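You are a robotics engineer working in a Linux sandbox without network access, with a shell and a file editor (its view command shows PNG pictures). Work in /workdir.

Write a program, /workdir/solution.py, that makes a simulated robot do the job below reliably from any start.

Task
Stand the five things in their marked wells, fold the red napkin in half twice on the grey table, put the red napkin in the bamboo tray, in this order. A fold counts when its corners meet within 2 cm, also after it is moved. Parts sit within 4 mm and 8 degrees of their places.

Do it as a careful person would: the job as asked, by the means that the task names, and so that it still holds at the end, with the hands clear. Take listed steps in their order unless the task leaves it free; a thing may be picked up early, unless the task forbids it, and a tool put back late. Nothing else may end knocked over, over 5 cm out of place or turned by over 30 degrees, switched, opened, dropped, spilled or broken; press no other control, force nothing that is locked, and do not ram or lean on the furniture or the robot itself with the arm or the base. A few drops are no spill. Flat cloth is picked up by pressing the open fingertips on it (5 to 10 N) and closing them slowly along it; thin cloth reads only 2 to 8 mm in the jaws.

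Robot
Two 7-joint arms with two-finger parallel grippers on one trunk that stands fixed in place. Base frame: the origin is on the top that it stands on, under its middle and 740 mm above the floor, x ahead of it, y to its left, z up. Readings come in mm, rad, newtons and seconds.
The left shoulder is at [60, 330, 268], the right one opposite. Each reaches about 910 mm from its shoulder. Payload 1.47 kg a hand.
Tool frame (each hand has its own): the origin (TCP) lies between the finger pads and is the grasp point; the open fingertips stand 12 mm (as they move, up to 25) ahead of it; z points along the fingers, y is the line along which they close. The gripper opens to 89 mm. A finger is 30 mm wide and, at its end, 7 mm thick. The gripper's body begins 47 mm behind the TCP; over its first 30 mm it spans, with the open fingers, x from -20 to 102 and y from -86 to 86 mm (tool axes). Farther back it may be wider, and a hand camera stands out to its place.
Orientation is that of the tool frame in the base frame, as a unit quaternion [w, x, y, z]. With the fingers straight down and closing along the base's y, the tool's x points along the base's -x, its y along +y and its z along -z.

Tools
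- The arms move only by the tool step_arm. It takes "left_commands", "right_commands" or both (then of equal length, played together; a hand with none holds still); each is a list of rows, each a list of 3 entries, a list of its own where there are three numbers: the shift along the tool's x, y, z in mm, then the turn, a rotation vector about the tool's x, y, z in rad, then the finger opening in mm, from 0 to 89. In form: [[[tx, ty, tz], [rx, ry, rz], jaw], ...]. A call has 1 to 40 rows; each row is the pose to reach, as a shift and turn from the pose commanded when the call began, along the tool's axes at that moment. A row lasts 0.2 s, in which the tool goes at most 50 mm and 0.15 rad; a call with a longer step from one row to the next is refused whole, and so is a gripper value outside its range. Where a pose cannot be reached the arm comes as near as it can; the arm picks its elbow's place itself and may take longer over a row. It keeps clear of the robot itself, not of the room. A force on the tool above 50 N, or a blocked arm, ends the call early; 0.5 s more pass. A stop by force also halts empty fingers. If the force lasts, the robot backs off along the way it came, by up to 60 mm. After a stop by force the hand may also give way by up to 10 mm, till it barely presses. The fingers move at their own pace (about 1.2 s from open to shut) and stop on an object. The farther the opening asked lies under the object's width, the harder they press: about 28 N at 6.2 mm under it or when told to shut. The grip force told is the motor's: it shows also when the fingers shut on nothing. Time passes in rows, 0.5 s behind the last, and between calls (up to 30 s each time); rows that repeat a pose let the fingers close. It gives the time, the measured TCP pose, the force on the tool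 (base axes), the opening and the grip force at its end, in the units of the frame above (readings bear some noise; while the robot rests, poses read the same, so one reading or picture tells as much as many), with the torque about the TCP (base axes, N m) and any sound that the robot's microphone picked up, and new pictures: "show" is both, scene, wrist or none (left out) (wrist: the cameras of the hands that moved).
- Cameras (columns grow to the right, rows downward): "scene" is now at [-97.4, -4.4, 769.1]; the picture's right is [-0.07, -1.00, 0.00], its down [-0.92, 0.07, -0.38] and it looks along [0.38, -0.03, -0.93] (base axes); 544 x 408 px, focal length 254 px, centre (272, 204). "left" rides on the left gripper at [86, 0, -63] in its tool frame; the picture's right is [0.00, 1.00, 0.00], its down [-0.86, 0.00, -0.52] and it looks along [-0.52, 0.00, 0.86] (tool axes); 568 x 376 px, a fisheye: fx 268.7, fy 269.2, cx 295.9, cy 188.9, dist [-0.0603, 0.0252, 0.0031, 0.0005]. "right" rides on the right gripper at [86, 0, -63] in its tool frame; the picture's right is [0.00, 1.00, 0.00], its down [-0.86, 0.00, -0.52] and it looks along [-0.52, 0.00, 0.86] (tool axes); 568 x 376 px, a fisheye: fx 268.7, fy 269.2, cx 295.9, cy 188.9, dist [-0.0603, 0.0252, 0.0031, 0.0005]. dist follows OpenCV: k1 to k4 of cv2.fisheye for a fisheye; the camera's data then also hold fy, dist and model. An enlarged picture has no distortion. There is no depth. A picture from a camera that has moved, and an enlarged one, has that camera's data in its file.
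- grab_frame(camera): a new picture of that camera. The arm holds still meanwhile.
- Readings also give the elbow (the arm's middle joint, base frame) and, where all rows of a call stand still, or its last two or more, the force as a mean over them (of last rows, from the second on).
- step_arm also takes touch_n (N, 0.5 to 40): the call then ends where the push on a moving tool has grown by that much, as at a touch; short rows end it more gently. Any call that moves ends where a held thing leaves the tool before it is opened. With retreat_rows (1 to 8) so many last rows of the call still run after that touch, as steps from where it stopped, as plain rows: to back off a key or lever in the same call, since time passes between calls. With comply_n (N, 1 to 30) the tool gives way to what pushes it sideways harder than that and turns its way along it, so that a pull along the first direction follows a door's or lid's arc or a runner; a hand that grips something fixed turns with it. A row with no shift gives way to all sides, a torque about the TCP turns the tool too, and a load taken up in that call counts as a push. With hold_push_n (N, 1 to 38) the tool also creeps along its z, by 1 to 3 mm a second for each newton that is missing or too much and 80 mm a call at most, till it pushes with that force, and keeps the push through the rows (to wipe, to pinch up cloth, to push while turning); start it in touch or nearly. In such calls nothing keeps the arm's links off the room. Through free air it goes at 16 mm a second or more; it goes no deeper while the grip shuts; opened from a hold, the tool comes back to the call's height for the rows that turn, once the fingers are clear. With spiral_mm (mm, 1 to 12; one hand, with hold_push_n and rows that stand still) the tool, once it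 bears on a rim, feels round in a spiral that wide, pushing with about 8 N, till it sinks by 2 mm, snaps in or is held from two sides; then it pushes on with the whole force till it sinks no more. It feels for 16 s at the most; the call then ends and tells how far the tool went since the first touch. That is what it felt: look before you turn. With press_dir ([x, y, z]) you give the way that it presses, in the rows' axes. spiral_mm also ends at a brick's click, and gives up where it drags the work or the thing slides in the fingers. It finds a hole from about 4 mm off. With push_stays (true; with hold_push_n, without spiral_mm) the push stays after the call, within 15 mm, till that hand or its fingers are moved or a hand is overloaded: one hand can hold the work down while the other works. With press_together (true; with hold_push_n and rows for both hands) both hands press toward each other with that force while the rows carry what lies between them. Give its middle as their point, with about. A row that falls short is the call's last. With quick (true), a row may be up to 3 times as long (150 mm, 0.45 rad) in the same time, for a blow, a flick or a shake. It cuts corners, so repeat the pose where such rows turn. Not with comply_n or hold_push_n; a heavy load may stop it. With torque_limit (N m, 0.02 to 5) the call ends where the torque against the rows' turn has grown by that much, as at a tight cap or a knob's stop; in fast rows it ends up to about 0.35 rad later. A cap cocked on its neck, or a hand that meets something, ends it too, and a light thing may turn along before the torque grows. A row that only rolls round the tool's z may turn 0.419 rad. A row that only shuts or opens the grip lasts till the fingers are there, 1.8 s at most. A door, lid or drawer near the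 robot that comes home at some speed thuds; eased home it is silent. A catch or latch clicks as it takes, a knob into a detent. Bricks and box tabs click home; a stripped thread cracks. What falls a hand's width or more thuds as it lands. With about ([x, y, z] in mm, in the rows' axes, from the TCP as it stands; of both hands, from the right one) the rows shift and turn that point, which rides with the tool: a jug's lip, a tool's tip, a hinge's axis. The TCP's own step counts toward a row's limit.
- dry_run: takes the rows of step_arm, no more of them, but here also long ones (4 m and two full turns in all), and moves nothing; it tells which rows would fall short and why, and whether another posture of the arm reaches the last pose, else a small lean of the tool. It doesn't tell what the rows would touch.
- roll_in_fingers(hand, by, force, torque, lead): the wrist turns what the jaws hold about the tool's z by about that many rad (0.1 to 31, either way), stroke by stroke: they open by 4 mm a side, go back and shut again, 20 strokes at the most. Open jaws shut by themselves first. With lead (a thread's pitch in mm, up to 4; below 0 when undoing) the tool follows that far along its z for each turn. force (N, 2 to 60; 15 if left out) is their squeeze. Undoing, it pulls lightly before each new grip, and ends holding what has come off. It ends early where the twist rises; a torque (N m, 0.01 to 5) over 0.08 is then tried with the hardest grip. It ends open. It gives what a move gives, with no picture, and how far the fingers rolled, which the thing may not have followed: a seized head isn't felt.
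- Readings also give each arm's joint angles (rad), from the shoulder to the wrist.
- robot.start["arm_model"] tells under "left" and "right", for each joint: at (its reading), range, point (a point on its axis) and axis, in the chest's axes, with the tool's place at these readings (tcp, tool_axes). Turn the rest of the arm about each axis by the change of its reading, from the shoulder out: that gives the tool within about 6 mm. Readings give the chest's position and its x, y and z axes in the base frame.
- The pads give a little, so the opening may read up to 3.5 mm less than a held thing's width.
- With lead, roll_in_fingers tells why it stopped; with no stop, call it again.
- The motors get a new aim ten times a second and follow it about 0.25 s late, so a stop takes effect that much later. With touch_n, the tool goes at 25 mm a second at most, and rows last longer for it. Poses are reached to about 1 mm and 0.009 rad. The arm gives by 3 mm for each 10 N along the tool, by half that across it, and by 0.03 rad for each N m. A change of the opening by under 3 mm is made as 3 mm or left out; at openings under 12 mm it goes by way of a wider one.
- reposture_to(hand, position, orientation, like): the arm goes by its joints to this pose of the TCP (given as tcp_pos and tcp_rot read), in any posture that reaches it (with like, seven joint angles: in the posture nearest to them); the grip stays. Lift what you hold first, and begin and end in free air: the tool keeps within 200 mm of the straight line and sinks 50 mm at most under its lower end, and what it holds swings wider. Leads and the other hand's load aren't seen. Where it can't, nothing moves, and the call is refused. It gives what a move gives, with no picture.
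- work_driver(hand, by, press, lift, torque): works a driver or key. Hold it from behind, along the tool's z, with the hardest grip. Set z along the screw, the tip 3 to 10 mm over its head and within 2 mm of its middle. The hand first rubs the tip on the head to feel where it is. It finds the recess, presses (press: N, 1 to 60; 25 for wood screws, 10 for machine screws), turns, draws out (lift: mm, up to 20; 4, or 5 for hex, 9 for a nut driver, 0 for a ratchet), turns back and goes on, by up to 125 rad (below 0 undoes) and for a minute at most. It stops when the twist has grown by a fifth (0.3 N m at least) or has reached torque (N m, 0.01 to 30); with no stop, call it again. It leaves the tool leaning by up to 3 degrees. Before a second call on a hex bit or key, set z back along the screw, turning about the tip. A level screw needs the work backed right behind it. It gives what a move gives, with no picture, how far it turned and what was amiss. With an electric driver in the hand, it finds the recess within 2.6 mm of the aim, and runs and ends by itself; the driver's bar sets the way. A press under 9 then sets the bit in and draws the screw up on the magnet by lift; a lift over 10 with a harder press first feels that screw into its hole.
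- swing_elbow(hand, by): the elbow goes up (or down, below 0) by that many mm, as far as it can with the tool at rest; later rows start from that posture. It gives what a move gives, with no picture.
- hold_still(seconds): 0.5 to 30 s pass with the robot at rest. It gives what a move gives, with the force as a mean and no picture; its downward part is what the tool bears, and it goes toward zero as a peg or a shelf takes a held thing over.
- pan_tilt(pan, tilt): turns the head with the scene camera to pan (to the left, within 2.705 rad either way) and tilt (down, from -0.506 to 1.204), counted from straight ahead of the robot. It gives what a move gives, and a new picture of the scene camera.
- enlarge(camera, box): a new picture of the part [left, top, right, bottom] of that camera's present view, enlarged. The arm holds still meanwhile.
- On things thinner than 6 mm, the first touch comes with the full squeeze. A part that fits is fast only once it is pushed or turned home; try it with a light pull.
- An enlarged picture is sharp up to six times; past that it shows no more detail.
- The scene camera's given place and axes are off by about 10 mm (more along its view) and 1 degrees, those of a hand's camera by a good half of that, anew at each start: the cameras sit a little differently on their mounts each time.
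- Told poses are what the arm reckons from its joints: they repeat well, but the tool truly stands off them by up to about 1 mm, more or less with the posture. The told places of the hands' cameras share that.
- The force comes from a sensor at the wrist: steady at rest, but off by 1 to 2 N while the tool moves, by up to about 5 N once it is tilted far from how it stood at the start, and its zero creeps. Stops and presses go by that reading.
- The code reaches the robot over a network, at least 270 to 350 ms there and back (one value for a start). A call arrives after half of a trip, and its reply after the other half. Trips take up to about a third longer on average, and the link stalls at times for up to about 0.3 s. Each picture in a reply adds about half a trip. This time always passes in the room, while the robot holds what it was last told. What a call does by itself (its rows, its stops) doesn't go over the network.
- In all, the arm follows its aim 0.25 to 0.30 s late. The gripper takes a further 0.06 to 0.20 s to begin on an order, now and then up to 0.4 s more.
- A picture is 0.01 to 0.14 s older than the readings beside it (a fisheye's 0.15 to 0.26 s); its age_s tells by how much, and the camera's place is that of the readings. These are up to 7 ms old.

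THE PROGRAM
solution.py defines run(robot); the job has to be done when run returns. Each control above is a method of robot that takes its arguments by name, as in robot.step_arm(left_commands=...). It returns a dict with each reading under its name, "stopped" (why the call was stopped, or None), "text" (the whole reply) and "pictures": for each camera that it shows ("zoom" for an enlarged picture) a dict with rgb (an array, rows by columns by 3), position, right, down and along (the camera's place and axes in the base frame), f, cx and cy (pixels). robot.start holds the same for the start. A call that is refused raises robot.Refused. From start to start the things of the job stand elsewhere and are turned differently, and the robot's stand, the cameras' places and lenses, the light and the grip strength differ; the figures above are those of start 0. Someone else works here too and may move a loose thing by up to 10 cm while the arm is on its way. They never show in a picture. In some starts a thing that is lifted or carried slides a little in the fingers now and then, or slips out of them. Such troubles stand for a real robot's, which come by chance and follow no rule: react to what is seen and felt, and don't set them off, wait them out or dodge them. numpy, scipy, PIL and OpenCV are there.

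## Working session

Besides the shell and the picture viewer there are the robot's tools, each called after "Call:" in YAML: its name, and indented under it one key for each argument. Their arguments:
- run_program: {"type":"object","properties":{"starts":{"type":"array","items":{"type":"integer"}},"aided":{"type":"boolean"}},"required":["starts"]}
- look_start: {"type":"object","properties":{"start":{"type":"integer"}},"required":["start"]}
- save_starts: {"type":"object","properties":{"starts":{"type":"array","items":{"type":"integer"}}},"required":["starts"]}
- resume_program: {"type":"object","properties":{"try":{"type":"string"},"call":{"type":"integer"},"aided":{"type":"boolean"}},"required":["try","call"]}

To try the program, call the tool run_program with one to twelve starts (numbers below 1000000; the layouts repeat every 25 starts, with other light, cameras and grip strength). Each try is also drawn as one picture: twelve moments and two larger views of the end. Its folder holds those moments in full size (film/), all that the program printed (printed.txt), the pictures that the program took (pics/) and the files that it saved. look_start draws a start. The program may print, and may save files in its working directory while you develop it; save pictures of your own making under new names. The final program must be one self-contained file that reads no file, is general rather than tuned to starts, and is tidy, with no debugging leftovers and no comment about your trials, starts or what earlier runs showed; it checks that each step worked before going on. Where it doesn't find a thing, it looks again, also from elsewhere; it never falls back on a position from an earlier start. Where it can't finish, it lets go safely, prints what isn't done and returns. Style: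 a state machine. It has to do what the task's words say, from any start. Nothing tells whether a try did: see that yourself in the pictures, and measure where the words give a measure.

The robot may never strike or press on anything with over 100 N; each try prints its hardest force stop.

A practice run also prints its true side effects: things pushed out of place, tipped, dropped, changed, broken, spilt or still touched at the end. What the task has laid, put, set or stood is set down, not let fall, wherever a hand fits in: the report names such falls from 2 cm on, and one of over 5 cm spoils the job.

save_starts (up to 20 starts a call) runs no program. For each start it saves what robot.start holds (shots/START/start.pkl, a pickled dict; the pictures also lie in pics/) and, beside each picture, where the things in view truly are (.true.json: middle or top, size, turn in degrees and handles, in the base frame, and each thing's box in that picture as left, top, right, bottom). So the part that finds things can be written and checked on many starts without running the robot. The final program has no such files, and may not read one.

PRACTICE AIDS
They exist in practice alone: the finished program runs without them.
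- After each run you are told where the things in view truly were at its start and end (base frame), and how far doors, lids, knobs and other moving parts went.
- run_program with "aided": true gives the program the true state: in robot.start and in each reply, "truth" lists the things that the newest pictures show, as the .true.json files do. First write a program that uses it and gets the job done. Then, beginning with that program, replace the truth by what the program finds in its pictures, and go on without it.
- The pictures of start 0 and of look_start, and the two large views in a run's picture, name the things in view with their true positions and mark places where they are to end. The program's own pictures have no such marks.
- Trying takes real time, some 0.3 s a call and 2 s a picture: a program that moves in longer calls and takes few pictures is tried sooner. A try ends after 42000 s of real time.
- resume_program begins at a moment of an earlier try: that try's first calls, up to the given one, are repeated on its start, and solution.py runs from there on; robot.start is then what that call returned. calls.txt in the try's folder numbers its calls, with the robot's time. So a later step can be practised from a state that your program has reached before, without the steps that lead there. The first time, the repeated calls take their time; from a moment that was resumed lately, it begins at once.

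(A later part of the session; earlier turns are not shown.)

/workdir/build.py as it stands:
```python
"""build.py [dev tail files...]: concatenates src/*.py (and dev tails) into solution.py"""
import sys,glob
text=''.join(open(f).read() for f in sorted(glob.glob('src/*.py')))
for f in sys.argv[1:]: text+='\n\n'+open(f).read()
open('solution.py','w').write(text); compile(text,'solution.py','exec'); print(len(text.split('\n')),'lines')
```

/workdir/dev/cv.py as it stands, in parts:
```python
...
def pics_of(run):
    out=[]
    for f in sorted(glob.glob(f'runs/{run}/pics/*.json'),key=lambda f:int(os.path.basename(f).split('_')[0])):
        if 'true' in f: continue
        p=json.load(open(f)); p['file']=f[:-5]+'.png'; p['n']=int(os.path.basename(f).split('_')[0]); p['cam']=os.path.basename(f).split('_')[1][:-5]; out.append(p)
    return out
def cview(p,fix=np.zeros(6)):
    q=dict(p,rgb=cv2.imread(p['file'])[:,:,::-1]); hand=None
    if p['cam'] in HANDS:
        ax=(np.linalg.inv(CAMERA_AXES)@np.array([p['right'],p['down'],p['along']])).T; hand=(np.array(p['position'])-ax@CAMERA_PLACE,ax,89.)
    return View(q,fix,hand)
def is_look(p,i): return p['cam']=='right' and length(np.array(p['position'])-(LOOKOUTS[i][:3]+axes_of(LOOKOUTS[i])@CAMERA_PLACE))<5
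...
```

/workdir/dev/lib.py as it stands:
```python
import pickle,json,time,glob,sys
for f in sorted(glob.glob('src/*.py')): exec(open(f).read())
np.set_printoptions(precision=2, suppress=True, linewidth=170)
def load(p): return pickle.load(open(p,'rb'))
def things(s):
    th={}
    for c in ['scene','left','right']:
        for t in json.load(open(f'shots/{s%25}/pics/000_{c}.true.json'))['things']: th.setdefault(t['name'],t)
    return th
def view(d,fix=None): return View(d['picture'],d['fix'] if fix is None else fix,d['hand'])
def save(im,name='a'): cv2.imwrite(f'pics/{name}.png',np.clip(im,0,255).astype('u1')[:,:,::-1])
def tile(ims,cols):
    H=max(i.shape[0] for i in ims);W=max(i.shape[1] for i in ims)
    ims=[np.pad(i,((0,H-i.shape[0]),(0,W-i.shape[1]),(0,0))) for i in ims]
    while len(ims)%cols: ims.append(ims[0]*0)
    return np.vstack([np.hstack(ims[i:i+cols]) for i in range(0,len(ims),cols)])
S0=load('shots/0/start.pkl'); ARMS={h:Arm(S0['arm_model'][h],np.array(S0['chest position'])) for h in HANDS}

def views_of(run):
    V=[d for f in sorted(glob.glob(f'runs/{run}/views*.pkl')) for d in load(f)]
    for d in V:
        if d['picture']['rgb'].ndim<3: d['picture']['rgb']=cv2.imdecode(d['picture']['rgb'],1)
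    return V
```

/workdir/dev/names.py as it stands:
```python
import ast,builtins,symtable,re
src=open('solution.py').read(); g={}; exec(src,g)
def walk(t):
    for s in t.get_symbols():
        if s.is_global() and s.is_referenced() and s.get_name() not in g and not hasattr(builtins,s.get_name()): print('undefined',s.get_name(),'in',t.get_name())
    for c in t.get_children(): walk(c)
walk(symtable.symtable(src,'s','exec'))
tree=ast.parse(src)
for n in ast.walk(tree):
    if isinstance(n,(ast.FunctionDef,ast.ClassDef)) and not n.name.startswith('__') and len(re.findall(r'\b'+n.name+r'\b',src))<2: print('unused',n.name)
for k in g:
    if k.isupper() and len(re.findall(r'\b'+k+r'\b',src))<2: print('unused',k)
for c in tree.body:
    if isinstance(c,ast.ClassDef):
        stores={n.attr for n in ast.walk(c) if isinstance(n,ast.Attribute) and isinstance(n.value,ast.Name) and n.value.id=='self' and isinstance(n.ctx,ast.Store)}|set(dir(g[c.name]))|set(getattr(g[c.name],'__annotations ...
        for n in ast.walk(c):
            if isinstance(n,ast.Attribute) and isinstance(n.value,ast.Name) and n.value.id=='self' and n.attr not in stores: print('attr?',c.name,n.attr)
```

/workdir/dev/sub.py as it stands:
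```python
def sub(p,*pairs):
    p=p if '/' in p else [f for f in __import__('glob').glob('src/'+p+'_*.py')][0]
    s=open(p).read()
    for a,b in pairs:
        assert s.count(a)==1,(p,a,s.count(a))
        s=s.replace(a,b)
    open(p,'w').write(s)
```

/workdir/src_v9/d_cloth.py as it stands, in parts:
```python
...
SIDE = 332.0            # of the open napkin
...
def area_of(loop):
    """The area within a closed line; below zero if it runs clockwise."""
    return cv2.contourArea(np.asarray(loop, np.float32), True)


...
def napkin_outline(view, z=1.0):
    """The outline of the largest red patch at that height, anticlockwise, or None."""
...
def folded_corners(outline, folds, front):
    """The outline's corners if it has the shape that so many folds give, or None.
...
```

```bash
cd /workdir; cat > dev/t99.py <<'E'
exec(open('dev/cv.py').read().split("if __name__")[0])
for r in sorted(glob.glob('runs/06[567]*')):
    run=os.path.basename(r); out=[]
    if os.path.exists(r+'/views.pkl'):
        V=[d for f in sorted(glob.glob(f'runs/{run}/views*.pkl')) for d in load(f)]
        V=[d for d in V if 'hand' in d and d['tag'] in('survey_folds','survey_napkin') and is_look(dict(d['picture'],cam='right'),1)]
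        for d in V: d['picture']['rgb']=cv2.imdecode(d['picture']['rgb'],1)
        V=[view(d) for d in V]
    else: V=[cview(p) for p in pics_of(run) if is_look(p,1)]
    for v in V:
        o=napkin_outline(v,2.0); a=0 if o is None else area_of(o)/SIDE**2; k=1 if 0.42<a<0.55 else 2 if 0.2<a<0.28 else 0
        if not k: continue
        c=folded_corners(napkin_outline(v,2.0*k),k,500.5)
        if c is not None and c[:2,0].mean()>505: out.append(f"{k}:{(c[:2,0]-525.5).round().astype(int)}")
    print(run,' '.join(out),flush=True)
E
python3 dev/t99.py
```

```text
065_start71 1:[3 2] 1:[4 8] 1:[4 8] 1:[6 8] 1:[6 9] 1:[5 8] 1:[6 8] 1:[6 8] 1:[6 8]
065_start72 1:[0 1] 2:[17 18] 2:[5 6]
065_start73 1:[ 2 -1] 2:[0 5]
065_start74 1:[-3  0] 2:[7 6]
065_start75 
065_start76 1:[-1  1] 2:[6 7]
065_start77 1:[2 1] 2:[9 9] 2:[11 11] 2:[16 20] 2:[17 19] 2:[16 20]
065_start78 1:[0 1] 2:[8 9] 2:[13 16] 2:[12 11] 2:[14  7] 2:[15 15]
065_start79 
065_start80 1:[1 0] 2:[1 1]
065_start81 1:[1 0] 2:[ 9 11] 2:[ 8 10]
065_start82 1:[ 2 -8] 1:[ 6 -5] 1:[9 2] 2:[7 8] 2:[15 28] 2:[11 15] 2:[17 20]
066_start83 1:[ 0 -1] 2:[1 2]
066_start84 1:[0 0] 2:[2 3]
066_start85 1:[-1 -1] 2:[1 0]
066_start86 
066_start87 1:[0 1] 2:[2 7] 2:[1 1]
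066_start88 1:[-1  0] 2:[2 6] 2:[1 1]
066_start89 
066_start90 1:[ 5 -1] 1:[0 1] 1:[1 5] 1:[0 1] 2:[2 2]
066_start91 1:[-2  0] 2:[3 7] 2:[0 1]
066_start92 1:[-1  1] 2:[5 7] 2:[0 1]
066_start93 1:[-2  1] 2:[2 2]
066_start94 
067_start100 1:[5 5] 2:[-5  1] 2:[4 4]
067_start101 1:[-2 -9] 1:[ 2 -7] 1:[ 5 -6] 1:[ 5 -6] 2:[5 1]
067_start102 1:[10 12] 2:[ 8 15] 2:[ 8 10]
067_start103 1:[4 6] 2:[ 9 15] 2:[3 7]
067_start104 1:[ 3 -8] 1:[ 5 -6] 1:[ 6 -7] 1:[ 7 -7] 1:[ 7 -8] 1:[ 7 -8] 1:[ 9 -9] 1:[10 -9] 2:[4 1]
067_start105 1:[-13  -9]
067_start106 1:[7 8] 2:[6 9] 2:[3 4]
067_start95 1:[0 3] 2:[-18  -8] 2:[-2  4]
067_start96 1:[-1  0] 2:[3 5]
067_start97 1:[ 8 10] 2:[ 6 13] 2:[7 7]
067_start98 1:[4 3] 2:[ 1 -3]
067_start99 1:[2 4] 2:[ 4 14] 2:[4 5]
```

```bash
cd /workdir; cat > dev/t100.py <<'E'
import glob,re,sys,numpy as np
np.set_printoptions(precision=2,suppress=True,linewidth=200)
L2=lambda v:np.linalg.norm(v,axis=-1)
T=lambda l:np.array(eval(l[l.index('[['):l.index(']]')+2]),float)
rows=[]
for f in sorted(sum([glob.glob(f'runs/{r}*/log.txt') for r in sys.argv[1:]],[])):
    L=open(f).read().split('\n'); st=''; pend=None; idx=None; sq=None
    for i,l in enumerate(L):
        if l.startswith('STATE') and 'survey' not in l: st=l.split()[1]
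        if l.startswith('   square'): sq=T(l)
        if l.startswith('   pinch half') and sq is not None:
            P=eval(l[14:]); a,b=np.array(P['left'][0]),np.array(P['right'][0]); u=(b-a)/L2(b-a); n=np.array([-u[1],u[0]])
            F=lambda c:np.c_[(c[:,:2]-(a+b)/2)@u,(c[:,:2]-(a+b)/2)@n]
            q=F(last); idx={(s,t):int(np.argmax(q@(s,t))) for s in(1,-1) for t in (1,-1)}
            w=F(sq); W={(s,t):w[np.argmax(w@(s,t))] for s in(1,-1) for t in (1,-1)}
            g=[W[s,1]-W[s,-1]*(1,-1) for s in(-1,1)]
            rot=(g[1][1]-g[0][1])/2; shear=(g[0][0]+g[1][0])/2+rot
            pend=[shear,rot,(g[1][1]+g[0][1])/2]
        if l.startswith('   TRUE'):
            last=c=T(l)
            if st=='fold_once' and pend is not None:
                t=c[idx[-1,1]]-c[idx[-1,-1]]; h=c[idx[1,1]]-c[idx[1,-1]]
                rows.append(np.r_[pend,t,h]); pend=None; print(f[5:17],rows[-1].round())
R=np.array(rows); X=np.c_[R[:,:3],np.ones(len(R))]
for name,k in (('tail x',3),('tail y',4),('head x',6),('head y',7)):
    w=np.ones(len(R))
    for _ in range(20):
        co=np.linalg.lstsq(X*w[:,None],R[:,k]*w,rcond=None)[0]; r=R[:,k]-X@co; w=1/np.sqrt(1+(r/4)**2)
    s=1.48*np.median(abs(r)); print(name,co,'se',s*np.sqrt(np.diag(np.linalg.inv((X*w[:,None]).T@(X*w[:,None])))),'mad',round(s,1))
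E
python3 dev/t100.py 061 062 063 064 065 066
```

```text
062_start47/ [ 3.  1.  5.  4.  4.  0.  6. -1.  0.]
062_start48/ [-2.  2.  6. -2.  2.  0. -2.  1.  0.]
062_start49/ [  7. -10.  -0.  27.  -1.  10.  31.  29.   4.]
062_start51/ [-3. -0. -8. -7.  3.  1. -9.  4.  4.]
062_start52/ [-3.  1. -8. -7.  1.  1. -4.  5.  1.]
062_start54/ [-8. -3. -1. -6.  2.  0. -9.  1. -1.]
062_start55/ [ 4.  2.  6. 10.  0.  3.  5.  1.  5.]
062_start56/ [ 7. -5.  4. 16.  6.  0.  4.  3.  0.]
062_start58/ [ -6.   5.  -8.  -7.   6.   0. -13.  -1.  11.]
064_start59/ [ -4.   3.   8.  -7.   2.   0. -25.  -2.   0.]
064_start59/ [ 4. -1.  5. 25.  2.  0.  5.  1.  2.]
064_start60/ [ 7.  2.  6. 12.  5.  2.  6.  3.  0.]
064_start61/ [  6.  -1.   6.  11. -14.  -1.   2.   0.  -6.]
064_start62/ [-2. -0.  5. -1.  0.  4.  1.  1.  0.]
064_start63/ [-3.  9.  1. -1. -1.  7. -7. -1.  7.]
064_start64/ [ 0.  4.  4. 10.  5. 10. 17. 23.  1.]
064_start65/ [-6. -3. 10. -1.  3.  0. -4.  1.  0.]
064_start65/ [  5.  -1.   7.  13.  10.  -2.   8.  -3. -15.]
064_start67/ [ 5. -2.  2.  6. -1.  5. 10.  2.  0.]
064_start68/ [11. -2. -1.  7.  5.  1.  3.  5.  1.]
064_start69/ [ -1.   2.  -2.   5.   1.   0. -29.  -6.  -6.]
064_start70/ [ 6.  2.  7.  5.  6.  1. 10.  0.  1.]
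065_start71/ [ -7.   5.   5.  -6.   3.   1. -15.  -7.  21.]
065_start71/ [ -4.  -3.   6. -21.  18.   0.   2.   4.   1.]
065_start72/ [-3.  3.  3. -5.  0.  0.  2.  5.  2.]
065_start73/ [ 4.  2.  9.  2.  1.  1.  3. -3.  3.]
065_start74/ [ 9. -5. -1. 14.  3.  8.  7.  1.  0.]
065_start74/ [-12.   4. -13.  -3.  -1.   3. -12.   1.   8.]
065_start76/ [ -7.   4.   2.  -6.   4.   1. -12.   1.   0.]
065_start77/ [ 5.  2.  6. 11.  4.  0.  6.  3.  0.]
065_start77/ [ 2.  1.  8.  5.  6.  0. 11.  0.  0.]
065_start78/ [-5.  2.  3. -3.  1.  3. -4.  2.  0.]
065_start79/ [ 4. -5.  1. 10. 11. -1.  9.  7.  0.]
065_start79/ [ 3. -3. 12.  1. -1.  1. 10.  2.  0.]
065_start80/ [ 6. -3.  5. 10.  5.  2.  3.  6.  0.]
065_start80/ [-1. -9.  7.  2.  2.  0.  4.  4.  3.]
065_start81/ [ 2. -3.  7.  8.  8.  0. 11.  1.  0.]
065_start82/ [5. 1. 8. 8. 5. 3. 0. 0. 1.]
066_start83/ [10.  3.  8. 10.  0. 10.  4.  6.  1.]
066_start84/ [0. 6. 3. 5. 9. 0. 1. 4. 0.]
066_start85/ [ 4.  0.  6. 20.  6.  0.  6.  4.  0.]
066_start85/ [1. 0. 5. 1. 1. 2. 4. 2. 1.]
066_start87/ [-5. -7. 10.  0.  3.  0. -2.  3.  0.]
066_start88/ [ 0. -4. -3. 14.  5.  9.  5.  5.  0.]
066_start88/ [ 1. -3.  0.  1. -1.  1.  9.  1.  0.]
066_start90/ [ -9.   8.   3.  -8.   2.   1. -11.   1.   0.]
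066_start91/ [-1.  2.  4. -2.  3.  1. -2.  3.  1.]
066_start92/ [-4.  3.  4. -2.  3.  1. -3. -2.  6.]
066_start93/ [ 3.  2. 10.  0.  1.  0.  8.  5.  0.]
tail x [ 1.12 -0.25 -0.12  2.93] se [0.16 0.21 0.2  1.15] mad 4.3
tail y [0.12 0.01 0.04 2.68] se [0.11 0.14 0.1  0.63] mad 3.1
head x [ 0.91 -0.43  0.3  -0.17] se [0.2  0.24 0.2  1.18] mad 4.8
head y [ 0.1  -0.27 -0.13  2.25] se [0.08 0.1  0.07 0.45] mad 2.2
```

```bash
cd /workdir; python3 - <<'E'
import sys; sys.path.insert(0,'dev')
from sub import sub
sub('f',("MOST_SPREADS = 14","MOST_SPREADS = 22"),("> 4 + self.slides:","> 3 + 2.5 * self.slides:"))
E
python3 build.py; awk 'length>120' solution.py; python3 dev/names.py; diff solution.py pics/solution_067.py; python3 -c "import ast;ast.parse(open('solution.py').read())"; cp -r src src_v10; cp solution.py pics/solution_068.py
```

```text
2161 lines
undefined z in top
undefined y in top
1522c1522
< MOST_SPREADS = 22
---
> MOST_SPREADS = 14
1965c1965
<         if length(self.corners[:2] - self.jutting_side()).max() > 3 + 2.5 * self.slides:
---
>         if length(self.corners[:2] - self.jutting_side()).max() > 4 + self.slides:
```

Call:
run_program:
  starts: [107,108,109,110,111,112,113,114,115,116,117,118]

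```text
start 107: the program ran to its end; ended at 929 s after 412 calls; force stops 0; side effects: none; picture: runs/068_start107/film.png
truly, at the start (base frame, mm): salt shaker middle [355.0, -298.0, 32.0], turned 17.0 degrees; pepper shaker middle [384.0, -381.0, 32.0], turned 168.0 degrees; oil cruet middle [393.0, -236.0, 38.0], turned 55.0 degrees; toothpick case middle [455.0, -360.0, 36.0], turned 88.0 degrees; water cup middle [139.0, -132.0, 36.0], turned 132.0 degrees; red napkin middle [291.0, -56.0, 18.0], its own corners [[255.0, -85.0, 1.0], [198.0, 1.0, 20.0], [290.0, 53.0, 1.0], [357.0, -120.0, 1.0]], 31% lying open; grey table top [154.0, -15.0, 0.0], turned -90.0 degrees; taste tray top [340.0, 270.0, 5.0], turned 90.0 degrees; hand grip middle [286.0, -560.0, 6.0], turned 90.0 degrees; cap nut middle [196.0, -555.0, 9.0], turned -90.0 degrees; seed catcher middle [285.0, -655.0, 10.0], turned 90.0 degrees; crossbar middle [206.0, -685.0, 9.0], turned 90.0 degrees; bamboo tray middle [300.0, 270.0, 10.0], turned 90.0 degrees; juice cup middle [286.0, -745.0, 20.0], turned 90.0 degrees
truly, at the end (base frame, mm): salt shaker middle [190.0, 169.0, 37.0], turned 42.0 degrees; pepper shaker middle [189.0, 215.0, 37.0], turned -151.0 degrees; oil cruet middle [189.0, 263.0, 43.0], turned -8.0 degrees; toothpick case middle [189.0, 308.0, 41.0], turned 114.0 degrees; water cup middle [189.0, 359.0, 41.0], turned 93.0 degrees; red napkin middle [326.0, 255.0, 9.0], its own corners [[410.0, 165.0, 7.0], [254.0, 325.0, 6.0], [406.0, 173.0, 6.0], [421.0, 167.0, 6.0]], 27% lying open; grey table top [154.0, -15.0, 0.0], turned -90.0 degrees; taste tray top [340.0, 270.0, 5.0], turned 90.0 degrees; red mailer left wall top middle [344.0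, 657.0, 2.0], turned to 0.0 degrees (shut 90.0, open 0.0); red mailer left inner wall middle [344.0, 624.0, 2.0], turned to 0.0 degrees (shut 90.0, open 0.0); red mailer left outer wall middle [344.0, 691.0, 2.0], turned to -0.0 degrees (shut 90.0, open 0.0); red mailer left front ear middle [426.0, 702.0, 2.0], turned to -0.0 degrees (shut 90.0, open 0.0); sea salt tin middle [301.0, 525.0, 9.0], turned 176.0 degrees; red mailer left back ear middle [263.0, 702.0, 2.0], turned to 0.0 degrees (shut 90.0, open 0.0); red mailer middle [344.0, 810.0, 2.0], turned 90.0 degrees; red mailer front wall middle [427.0, 810.0, 2.0], turned to 0.0 degrees (shut 90.0, open 0.0)
truly, parts that move: red mailer left inner wall turns from 90 (shut) to 0 (open) degrees: 0 at the start, 0 to 0 on the way, 0 at the end; red mailer left wall top turns from 90 (shut) to 0 (open) degrees: 0 at the start, 0 to 0 on the way, 0 at the end; red mailer left outer wall turns from 90 (shut) to 0 (open) degrees: -0 at the start, -0 to -0 on the way, -0 at the end; red mailer left front ear turns from 90 (shut) to 0 (open) degrees: -0 at the start, -0 to -0 on the way, -0 at the end; red mailer front wall turns from 90 (shut) to 0 (open) degrees: 0 at the start, 0 to 0 on the way, 0 at the end; red mailer left lid wing turns from 90 (shut) to 0 (open) degrees: 0 at the start, 0 to 0 on the way, 0 at the end; red mailer back wall turns from 90 (shut) to 0 (open) degrees: -0 at the start, -0 to -0 on the way, -0 at the end; red mailer left back ear turns from 90 (shut) to 0 (open) degrees: 0 at the start, 0 to 0 on the way, 0 at the end
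The job is done.

start 108: the program ran to its end; ended at 899 s after 380 calls; force stops 0; side effects: none; picture: runs/068_start108/film.png
truly, at the start (base frame, mm): salt shaker middle [255.0, -314.0, 32.0], turned -114.0 degrees; pepper shaker middle [393.0, -235.0, 32.0], turned 30.0 degrees; oil cruet middle [312.0, -353.0, 38.0], turned 17.0 degrees; toothpick case middle [306.0, -230.0, 36.0], turned 55.0 degrees; water cup middle [155.0, -264.0, 36.0], turned 50.0 degrees; red napkin middle [236.0, -56.0, 18.0], its own corners [[212.0, -80.0, 1.0], [140.0, -20.0, 19.0], [221.0, 57.0, 1.0], [342.0, -143.0, 1.0]], 31% lying open; grey table top [154.0, -15.0, 0.0], turned -90.0 degrees; taste tray top [340.0, 270.0, 5.0], turned 90.0 degrees; hand grip middle [286.0, -560.0, 6.0], turned 90.0 degrees; cap nut middle [196.0, -555.0, 9.0], turned -90.0 degrees; seed catcher middle [285.0, -655.0, 10.0], turned 90.0 degrees; bamboo tray middle [300.0, 270.0, 10.0], turned 90.0 degrees
truly, at the end (base frame, mm): salt shaker middle [190.0, 169.0, 37.0], turned -88.0 degrees; pepper shaker middle [188.0, 216.0, 37.0], turned 45.0 degrees; oil cruet middle [189.0, 264.0, 43.0], turned 37.0 degrees; toothpick case middle [189.0, 309.0, 41.0], turned 24.0 degrees; water cup middle [188.0, 360.0, 41.0], turned -17.0 degrees; red napkin middle [339.0, 248.0, 7.0], its own corners [[423.0, 170.0, 11.0], [413.0, 166.0, 11.0], [421.0, 172.0, 6.0], [420.0, 173.0, 9.0]], 27% lying open; grey table top [154.0, -15.0, 0.0], turned -90.0 degrees; taste tray top [341.0, 270.0, 5.0], turned 90.0 degrees; red mailer left inner wall middle [344.0, 624.0, 2.0], turned to 0.0 degrees (shut 90.0, open 0.0); red mailer left wall top middle [344.0, 657.0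, 2.0], turned to 0.0 degrees (shut 90.0, open 0.0); red mailer left outer wall middle [344.0, 691.0, 2.0], turned to -0.0 degrees (shut 90.0, open 0.0); red mailer left front ear middle [426.0, 702.0, 2.0], turned to -0.0 degrees (shut 90.0, open 0.0); sea salt tin middle [301.0, 525.0, 9.0], turned 176.0 degrees; red mailer left back ear middle [263.0, 702.0, 2.0], turned to 0.0 degrees (shut 90.0, open 0.0); red mailer middle [344.0, 810.0, 2.0], turned 90.0 degrees; red mailer front wall middle [427.0, 810.0, 2.0], turned to 0.0 degrees (shut 90.0, open 0.0)
truly, parts that move: red mailer left inner wall turns from 90 (shut) to 0 (open) degrees: 0 at the start, 0 to 0 on the way, 0 at the end; red mailer left front ear turns from 90 (shut) to 0 (open) degrees: -0 at the start, -0 to -0 on the way, -0 at the end; red mailer left lid wing turns from 90 (shut) to 0 (open) degrees: 0 at the start, 0 to 0 on the way, 0 at the end; red mailer back wall turns from 90 (shut) to 0 (open) degrees: -0 at the start, -0 to -0 on the way, -0 at the end; red mailer lid turns from 90 (shut) to 0 (open) degrees: -0 at the start, -0 to -0 on the way, -0 at the end; red mailer tuck flap turns from 90 (shut) to 0 (open) degrees: -0 at the start, -0 to -0 on the way, -0 at the end; red mailer left wall top turns from 90 (shut) to 0 (open) degrees: 0 at the start, 0 to 0 on the way, 0 at the end; red mailer left outer wall turns from 90 (shut) to 0 (open) degrees: -0 at the start, -0 to -0 on the way, -0 at the end
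The job is done.

start 109: the program ran to its end; ended at 2500 s after 1161 calls; force stops 0; side effects: none; picture: runs/068_start109/film.png
truly, at the start (base frame, mm): salt shaker middle [361.0, -404.0, 32.0], turned 144.0 degrees; pepper shaker middle [326.0, -347.0, 32.0], turned -86.0 degrees; oil cruet middle [206.0, -293.0, 38.0], turned 124.0 degrees; toothpick case middle [432.0, -283.0, 36.0], turned 7.0 degrees; water cup middle [387.0, -212.0, 36.0], turned 179.0 degrees; red napkin middle [278.0, -18.0, 17.0], its own corners [[245.0, -89.0, 5.0], [171.0, -16.0, 19.0], [210.0, 87.0, 1.0], [431.0, -29.0, 1.0]], 36% lying open; grey table top [154.0, -15.0, 0.0], turned -90.0 degrees; taste tray top [340.0, 270.0, 5.0], turned 90.0 degrees; hand grip middle [286.0, -560.0, 6.0], turned 90.0 degrees; bamboo tray middle [300.0, 270.0, 10.0], turned 90.0 degrees; cap nut middle [196.0, -555.0, 9.0], turned -90.0 degrees; seed catcher middle [285.0, -655.0, 10.0], turned 90.0 degrees; washer middle [86.0, -551.0, 17.0], turned 90.0 degrees
truly, at the end (base frame, mm): salt shaker middle [189.0, 170.0, 37.0], turned -171.0 degrees; pepper shaker middle [189.0, 217.0, 37.0], turned -92.0 degrees; oil cruet middle [189.0, 264.0, 43.0], turned 142.0 degrees; toothpick case middle [189.0, 309.0, 41.0], turned 32.0 degrees; water cup middle [188.0, 360.0, 41.0], turned -170.0 degrees; red napkin middle [342.0, 244.0, 8.0], its own corners [[426.0, 171.0, 6.0], [429.0, 174.0, 8.0], [424.0, 171.0, 13.0], [428.0, 173.0, 6.0]], 26% lying open; grey table top [154.0, -15.0, 0.0], turned -90.0 degrees; taste tray top [341.0, 270.0, 5.0], turned 90.0 degrees; red mailer left inner wall middle [344.0, 624.0, 2.0], turned to 0.0 degrees (shut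 90.0, open 0.0); red mailer left wall top middle [344.0, 657.0, 2.0], turned to 0.0 degrees (shut 90.0, open 0.0); red mailer left outer wall middle [344.0, 691.0, 2.0], turned to -0.0 degrees (shut 90.0, open 0.0); red mailer left front ear middle [426.0, 702.0, 2.0], turned to -0.0 degrees (shut 90.0, open 0.0); sea salt tin middle [301.0, 525.0, 9.0], turned 176.0 degrees; red mailer left back ear middle [263.0, 702.0, 2.0], turned to 0.0 degrees (shut 90.0, open 0.0); red mailer middle [344.0, 810.0, 2.0], turned 90.0 degrees; red mailer front wall middle [427.0, 810.0, 2.0], turned to 0.0 degrees (shut 90.0, open 0.0)
truly, parts that move: red mailer left inner wall turns from 90 (shut) to 0 (open) degrees: 0 at the start, 0 to 0 on the way, 0 at the end; red mailer left wall top turns from 90 (shut) to 0 (open) degrees: 0 at the start, 0 to 0 on the way, 0 at the end; red mailer left outer wall turns from 90 (shut) to 0 (open) degrees: -0 at the start, -0 to -0 on the way, -0 at the end; red mailer left front ear turns from 90 (shut) to 0 (open) degrees: -0 at the start, -0 to -0 on the way, -0 at the end; red mailer front wall turns from 90 (shut) to 0 (open) degrees: 0 at the start, 0 to 0 on the way, 0 at the end; red mailer left back ear turns from 90 (shut) to 0 (open) degrees: 0 at the start, 0 to 0 on the way, 0 at the end; red mailer tuck flap turns from 90 (shut) to 0 (open) degrees: -0 at the start, -0 to -0 on the way, -0 at the end; red mailer left lid wing turns from 90 (shut) to 0 (open) degrees: 0 at the start, 0 to 0 on the way, 0 at the end
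Trouble: the napkin is not where it was seen
Trouble: the napkin is not where it was seen
Trouble: the napkin is not where it was seen
Trouble: the napkin is not where it was seen
Trouble: the napkin is not where it was seen
The job is done.

start 110: the program ran to its end; ended at 1578 s after 672 calls; force stops 0; side effects: none; picture: runs/068_start110/film.png
truly, at the start (base frame, mm): salt shaker middle [304.0, -366.0, 32.0], turned -12.0 degrees; pepper shaker middle [410.0, -281.0, 32.0], turned -41.0 degrees; oil cruet middle [424.0, -378.0, 38.0], turned 56.0 degrees; toothpick case middle [142.0, -229.0, 36.0], turned -60.0 degrees; water cup middle [306.0, -287.0, 36.0], turned 63.0 degrees; red napkin middle [272.0, -54.0, 18.0], its own corners [[254.0, -73.0, 1.0], [199.0, -16.0, 1.0], [258.0, 69.0, 1.0], [338.0, -150.0, 1.0]], 31% lying open; grey table top [153.0, -15.0, 0.0], turned -90.0 degrees; taste tray top [341.0, 270.0, 5.0], turned 90.0 degrees; hand grip middle [285.0, -560.0, 6.0], turned 90.0 degrees; cap nut middle [195.0, -555.0, 9.0], turned -90.0 degrees; seed catcher middle [285.0, -655.0, 10.0], turned 90.0 degrees; bamboo tray middle [301.0, 270.0, 10.0], turned 90.0 degrees
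truly, at the end (base frame, mm): salt shaker middle [189.0, 170.0, 37.0], turned 26.0 degrees; pepper shaker middle [189.0, 217.0, 37.0], turned -27.0 degrees; oil cruet middle [188.0, 265.0, 43.0], turned 86.0 degrees; toothpick case middle [189.0, 309.0, 41.0], turned -95.0 degrees; water cup middle [188.0, 361.0, 41.0], turned 84.0 degrees; red napkin middle [338.0, 248.0, 8.0], its own corners [[422.0, 176.0, 10.0], [408.0, 167.0, 11.0], [421.0, 176.0, 6.0], [419.0, 170.0, 6.0]], 26% lying open; grey table top [153.0, -15.0, 0.0], turned -90.0 degrees; taste tray top [340.0, 270.0, 5.0], turned 90.0 degrees; red mailer left inner wall middle [345.0, 624.0, 2.0], turned to 0.0 degrees (shut 90.0, open 0.0); red mailer left wall top middle [345.0, 657.0, 2.0], turned to 0.0 degrees (shut 90.0, open 0.0); red mailer left outer wall middle [345.0, 691.0, 2.0], turned to -0.0 degrees (shut 90.0, open 0.0); red mailer left front ear middle [426.0, 702.0, 2.0], turned to -0.0 degrees (shut 90.0, open 0.0); sea salt tin middle [301.0, 525.0, 9.0], turned 176.0 degrees; red mailer left back ear middle [263.0, 702.0, 2.0], turned to 0.0 degrees (shut 90.0, open 0.0); red mailer middle [345.0, 810.0, 2.0], turned 90.0 degrees; red mailer front wall middle [427.0, 810.0, 2.0], turned to 0.0 degrees (shut 90.0, open 0.0)
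truly, parts that move: red mailer left inner wall turns from 90 (shut) to 0 (open) degrees: 0 at the start, 0 to 0 on the way, 0 at the end; red mailer left front ear turns from 90 (shut) to 0 (open) degrees: -0 at the start, -0 to -0 on the way, -0 at the end; red mailer left lid wing turns from 90 (shut) to 0 (open) degrees: 0 at the start, 0 to 0 on the way, 0 at the end; red mailer back wall turns from 90 (shut) to 0 (open) degrees: -0 at the start, -0 to -0 on the way, -0 at the end; red mailer lid turns from 90 (shut) to 0 (open) degrees: -0 at the start, -0 to -0 on the way, -0 at the end; red mailer right outer wall turns from 90 (shut) to 0 (open) degrees: -0 at the start, -0 to -0 on the way, -0 at the end; red mailer left wall top turns from 90 (shut) to 0 (open) degrees: 0 at the start, 0 to 0 on the way, 0 at the end; red mailer left outer wall turns from 90 (shut) to 0 (open) degrees: -0 at the start, -0 to -0 on the way, -0 at the end
Trouble: the pepper shaker does not go into its well
The job is done.

start 111: the program ran to its end; ended at 739 s after 333 calls; force stops 0; side effects: none; picture: runs/068_start111/film.png
truly, at the start (base frame, mm): salt shaker middle [318.0, -351.0, 32.0], turned 96.0 degrees; pepper shaker middle [449.0, -274.0, 32.0], turned 166.0 degrees; oil cruet middle [257.0, -265.0, 38.0], turned 100.0 degrees; toothpick case middle [442.0, -344.0, 36.0], turned -108.0 degrees; water cup middle [212.0, -386.0, 36.0], turned 164.0 degrees; red napkin middle [261.0, -110.0, 19.0], its own corners [[250.0, -168.0, 1.0], [146.0, -79.0, 30.0], [213.0, 8.0, 1.0], [392.0, -174.0, 4.0]], 33% lying open; grey table top [153.0, -65.0, 0.0], turned -90.0 degrees; taste tray top [340.0, 220.0, 5.0], turned 90.0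 degrees; hand grip middle [286.0, -610.0, 6.0], turned 90.0 degrees; cap nut middle [195.0, -605.0, 9.0], turned -90.0 degrees; seed catcher middle [285.0, -705.0, 10.0], turned 90.0 degrees; crossbar middle [205.0, -735.0, 9.0], turned 90.0 degrees; juice cup middle [285.0, -795.0, 20.0], turned 90.0 degrees; star nut middle [148.0, -725.0, 9.0], turned -90.0 degrees; bamboo tray middle [300.0, 220.0, 10.0], turned 90.0 degrees; press spindle middle [85.0, -700.0, 49.0], turned 90.0 degrees
truly, at the end (base frame, mm): salt shaker middle [190.0, 121.0, 37.0], turned 132.0 degrees; pepper shaker middle [189.0, 168.0, 37.0], turned -171.0 degrees; oil cruet middle [190.0, 215.0, 43.0], turned 112.0 degrees; toothpick case middle [190.0, 261.0, 41.0], turned -75.0 degrees; water cup middle [189.0, 311.0, 41.0], turned -144.0 degrees; red napkin middle [339.0, 198.0, 7.0], its own corners [[423.0, 118.0, 9.0], [410.0, 118.0, 10.0], [424.0, 125.0, 6.0], [422.0, 120.0, 8.0]], 26% lying open; grey table top [153.0, -65.0, 0.0], turned -90.0 degrees; taste tray top [341.0, 221.0, 5.0], turned 90.0 degrees; red mailer left outer wall middle [344.0, 641.0, 2.0], turned to -0.0 degrees (shut 90.0, open 0.0); red mailer left wall top middle [344.0, 607.0, 2.0], turned to 0.0 degrees (shut 90.0, open 0.0); red mailer left front ear middle [426.0, 652.0, 2.0], turned to -0.0 degrees (shut 90.0, open 0.0); red mailer left inner wall middle [344.0, 574.0, 2.0], turned to 0.0 degrees (shut 90.0, open 0.0); red mailer left back ear middle [263.0, 652.0, 2.0], turned to 0.0 degrees (shut 90.0, open 0.0); red mailer middle [344.0, 760.0, 2.0], turned 90.0 degrees; red mailer front wall middle [427.0, 760.0, 2.0], turned to 0.0 degrees (shut 90.0, open 0.0); red mailer back wall middle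 [261.0, 760.0, 2.0], turned to -0.0 degrees (shut 90.0, open 0.0)
truly, parts that move: red mailer left outer wall turns from 90 (shut) to 0 (open) degrees: -0 at the start, -0 to -0 on the way, -0 at the end; red mailer left wall top turns from 90 (shut) to 0 (open) degrees: 0 at the start, 0 to 0 on the way, 0 at the end; red mailer left front ear turns from 90 (shut) to 0 (open) degrees: -0 at the start, -0 to -0 on the way, -0 at the end; red mailer left inner wall turns from 90 (shut) to 0 (open) degrees: 0 at the start, 0 to 0 on the way, 0 at the end; red mailer front wall turns from 90 (shut) to 0 (open) degrees: 0 at the start, 0 to 0 on the way, 0 at the end; red mailer left back ear turns from 90 (shut) to 0 (open) degrees: 0 at the start, 0 to 0 on the way, 0 at the end; red mailer back wall turns from 90 (shut) to 0 (open) degrees: -0 at the start, -0 to -0 on the way, -0 at the end; red mailer lid turns from 90 (shut) to 0 (open) degrees: -0 at the start, -0 to -0 on the way, -0 at the end
The job is done.

start 112: the program ran to its end; ended at 791 s after 337 calls; force stops 0; side effects: none; picture: runs/068_start112/film.png
truly, at the start (base frame, mm): salt shaker middle [178.0, -387.0, 32.0], turned 91.0 degrees; pepper shaker middle [429.0, -420.0, 32.0], turned 105.0 degrees; oil cruet middle [419.0, -341.0, 38.0], turned 148.0 degrees; toothpick case middle [453.0, -173.0, 36.0], turned 109.0 degrees; water cup middle [236.0, -294.0, 36.0], turned -24.0 degrees; red napkin middle [295.0, -65.0, 15.0], its own corners [[273.0, -86.0, 1.0], [205.0, -13.0, 8.0], [288.0, 46.0, 1.0], [377.0, -157.0, 1.0]], 30% lying open; grey table top [153.0, -15.0, 0.0], turned -90.0 degrees; taste tray top [341.0, 270.0, 5.0], turned 90.0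 degrees; hand grip middle [285.0, -560.0, 6.0], turned 90.0 degrees; seed catcher middle [285.0, -655.0, 10.0], turned 90.0 degrees; cap nut middle [195.0, -555.0, 9.0], turned -90.0 degrees; juice cup middle [285.0, -745.0, 20.0], turned 90.0 degrees; crossbar middle [205.0, -685.0, 9.0], turned 90.0 degrees; bamboo tray middle [301.0, 270.0, 10.0], turned 90.0 degrees; star nut middle [148.0, -675.0, 9.0], turned -90.0 degrees; press spindle middle [85.0, -650.0, 49.0], turned 90.0 degrees
truly, at the end (base frame, mm): salt shaker middle [190.0, 169.0, 37.0], turned 140.0 degrees; pepper shaker middle [190.0, 216.0, 37.0], turned 151.0 degrees; oil cruet middle [189.0, 265.0, 43.0], turned -115.0 degrees; toothpick case middle [189.0, 310.0, 41.0], turned 117.0 degrees; water cup middle [188.0, 360.0, 41.0], turned -4.0 degrees; red napkin middle [336.0, 249.0, 8.0], its own corners [[421.0, 169.0, 8.0], [411.0, 175.0, 11.0], [419.0, 179.0, 6.0], [417.0, 173.0, 6.0]], 27% lying open; grey table top [153.0, -15.0, 0.0], turned -90.0 degrees; taste tray top [341.0, 270.0, 5.0], turned 90.0 degrees; red mailer left inner wall middle [345.0, 624.0, 2.0], turned to 0.0 degrees (shut 90.0, open 0.0); red mailer left wall top middle [345.0, 657.0, 2.0], turned to 0.0 degrees (shut 90.0, open 0.0); red mailer left outer wall middle [345.0, 691.0, 2.0], turned to -0.0 degrees (shut 90.0, open 0.0); red mailer left front ear middle [426.0, 702.0, 2.0], turned to -0.0 degrees (shut 90.0, open 0.0); sea salt tin middle [301.0, 525.0, 9.0], turned 176.0 degrees; red mailer left back ear middle [263.0, 702.0, 2.0], turned to 0.0 degrees (shut 90.0, open 0.0); red mailer middle [345.0, 810.0, 2.0], turned 90.0 degrees; red mailer front wall middle [427.0, 810.0, 2.0], turned to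 0.0 degrees (shut 90.0, open 0.0)
truly, parts that move: red mailer left inner wall turns from 90 (shut) to 0 (open) degrees: 0 at the start, 0 to 0 on the way, 0 at the end; red mailer left lid wing turns from 90 (shut) to 0 (open) degrees: 0 at the start, 0 to 0 on the way, 0 at the end; red mailer back wall turns from 90 (shut) to 0 (open) degrees: -0 at the start, -0 to -0 on the way, -0 at the end; red mailer lid turns from 90 (shut) to 0 (open) degrees: -0 at the start, -0 to -0 on the way, -0 at the end; red mailer right outer wall turns from 90 (shut) to 0 (open) degrees: -0 at the start, -0 to -0 on the way, -0 at the end; red mailer right back ear turns from 90 (shut) to 0 (open) degrees: 0 at the start, 0 to 0 on the way, 0 at the end; red mailer left wall top turns from 90 (shut) to 0 (open) degrees: 0 at the start, 0 to 0 on the way, 0 at the end; red mailer left outer wall turns from 90 (shut) to 0 (open) degrees: -0 at the start, -0 to -0 on the way, -0 at the end
The job is done.

start 113: the program ran to its end; ended at 859 s after 361 calls; force stops 0; side effects: none; picture: runs/068_start113/film.png
truly, at the start (base frame, mm): salt shaker middle [341.0, -261.0, 32.0], turned -125.0 degrees; pepper shaker middle [218.0, -204.0, 32.0], turned -9.0 degrees; oil cruet middle [374.0, -450.0, 38.0], turned 9.0 degrees; toothpick case middle [188.0, -428.0, 36.0], turned 8.0 degrees; water cup middle [416.0, -346.0, 36.0], turned 105.0 degrees; red napkin middle [249.0, -69.0, 17.0], its own corners [[226.0, -95.0, 1.0], [147.0, -51.0, 20.0], [232.0, 50.0, 1.0], [335.0, -126.0, 1.0]], 31% lying open; grey table top [154.0, -15.0, 0.0], turned -90.0 degrees; taste tray top [340.0, 270.0, 5.0], turned 90.0 degrees; hand grip middle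 [286.0, -560.0, 6.0], turned 90.0 degrees; cap nut middle [196.0, -555.0, 9.0], turned -90.0 degrees; seed catcher middle [285.0, -655.0, 10.0], turned 90.0 degrees; washer middle [86.0, -551.0, 17.0], turned 90.0 degrees
truly, at the end (base frame, mm): salt shaker middle [189.0, 170.0, 37.0], turned -107.0 degrees; pepper shaker middle [189.0, 216.0, 37.0], turned -17.0 degrees; oil cruet middle [189.0, 264.0, 43.0], turned 61.0 degrees; toothpick case middle [189.0, 309.0, 41.0], turned 78.0 degrees; water cup middle [189.0, 360.0, 41.0], turned 139.0 degrees; red napkin middle [337.0, 247.0, 8.0], its own corners [[418.0, 169.0, 11.0], [419.0, 172.0, 6.0], [417.0, 175.0, 7.0], [420.0, 172.0, 6.0]], 27% lying open; grey table top [154.0, -15.0, 0.0], turned -90.0 degrees; taste tray top [341.0, 270.0, 5.0], turned 90.0 degrees; red mailer left inner wall middle [344.0, 624.0, 2.0], turned to 0.0 degrees (shut 90.0, open 0.0); red mailer left wall top middle [344.0, 657.0, 2.0], turned to 0.0 degrees (shut 90.0, open 0.0); red mailer left outer wall middle [344.0, 691.0, 2.0], turned to -0.0 degrees (shut 90.0, open 0.0); red mailer left front ear middle [426.0, 702.0, 2.0], turned to -0.0 degrees (shut 90.0, open 0.0); sea salt tin middle [301.0, 525.0, 9.0], turned 176.0 degrees; red mailer left back ear middle [263.0, 702.0, 2.0], turned to 0.0 degrees (shut 90.0, open 0.0); red mailer middle [344.0, 810.0, 2.0], turned 90.0 degrees; red mailer front wall middle [427.0, 810.0, 2.0], turned to 0.0 degrees (shut 90.0, open 0.0)
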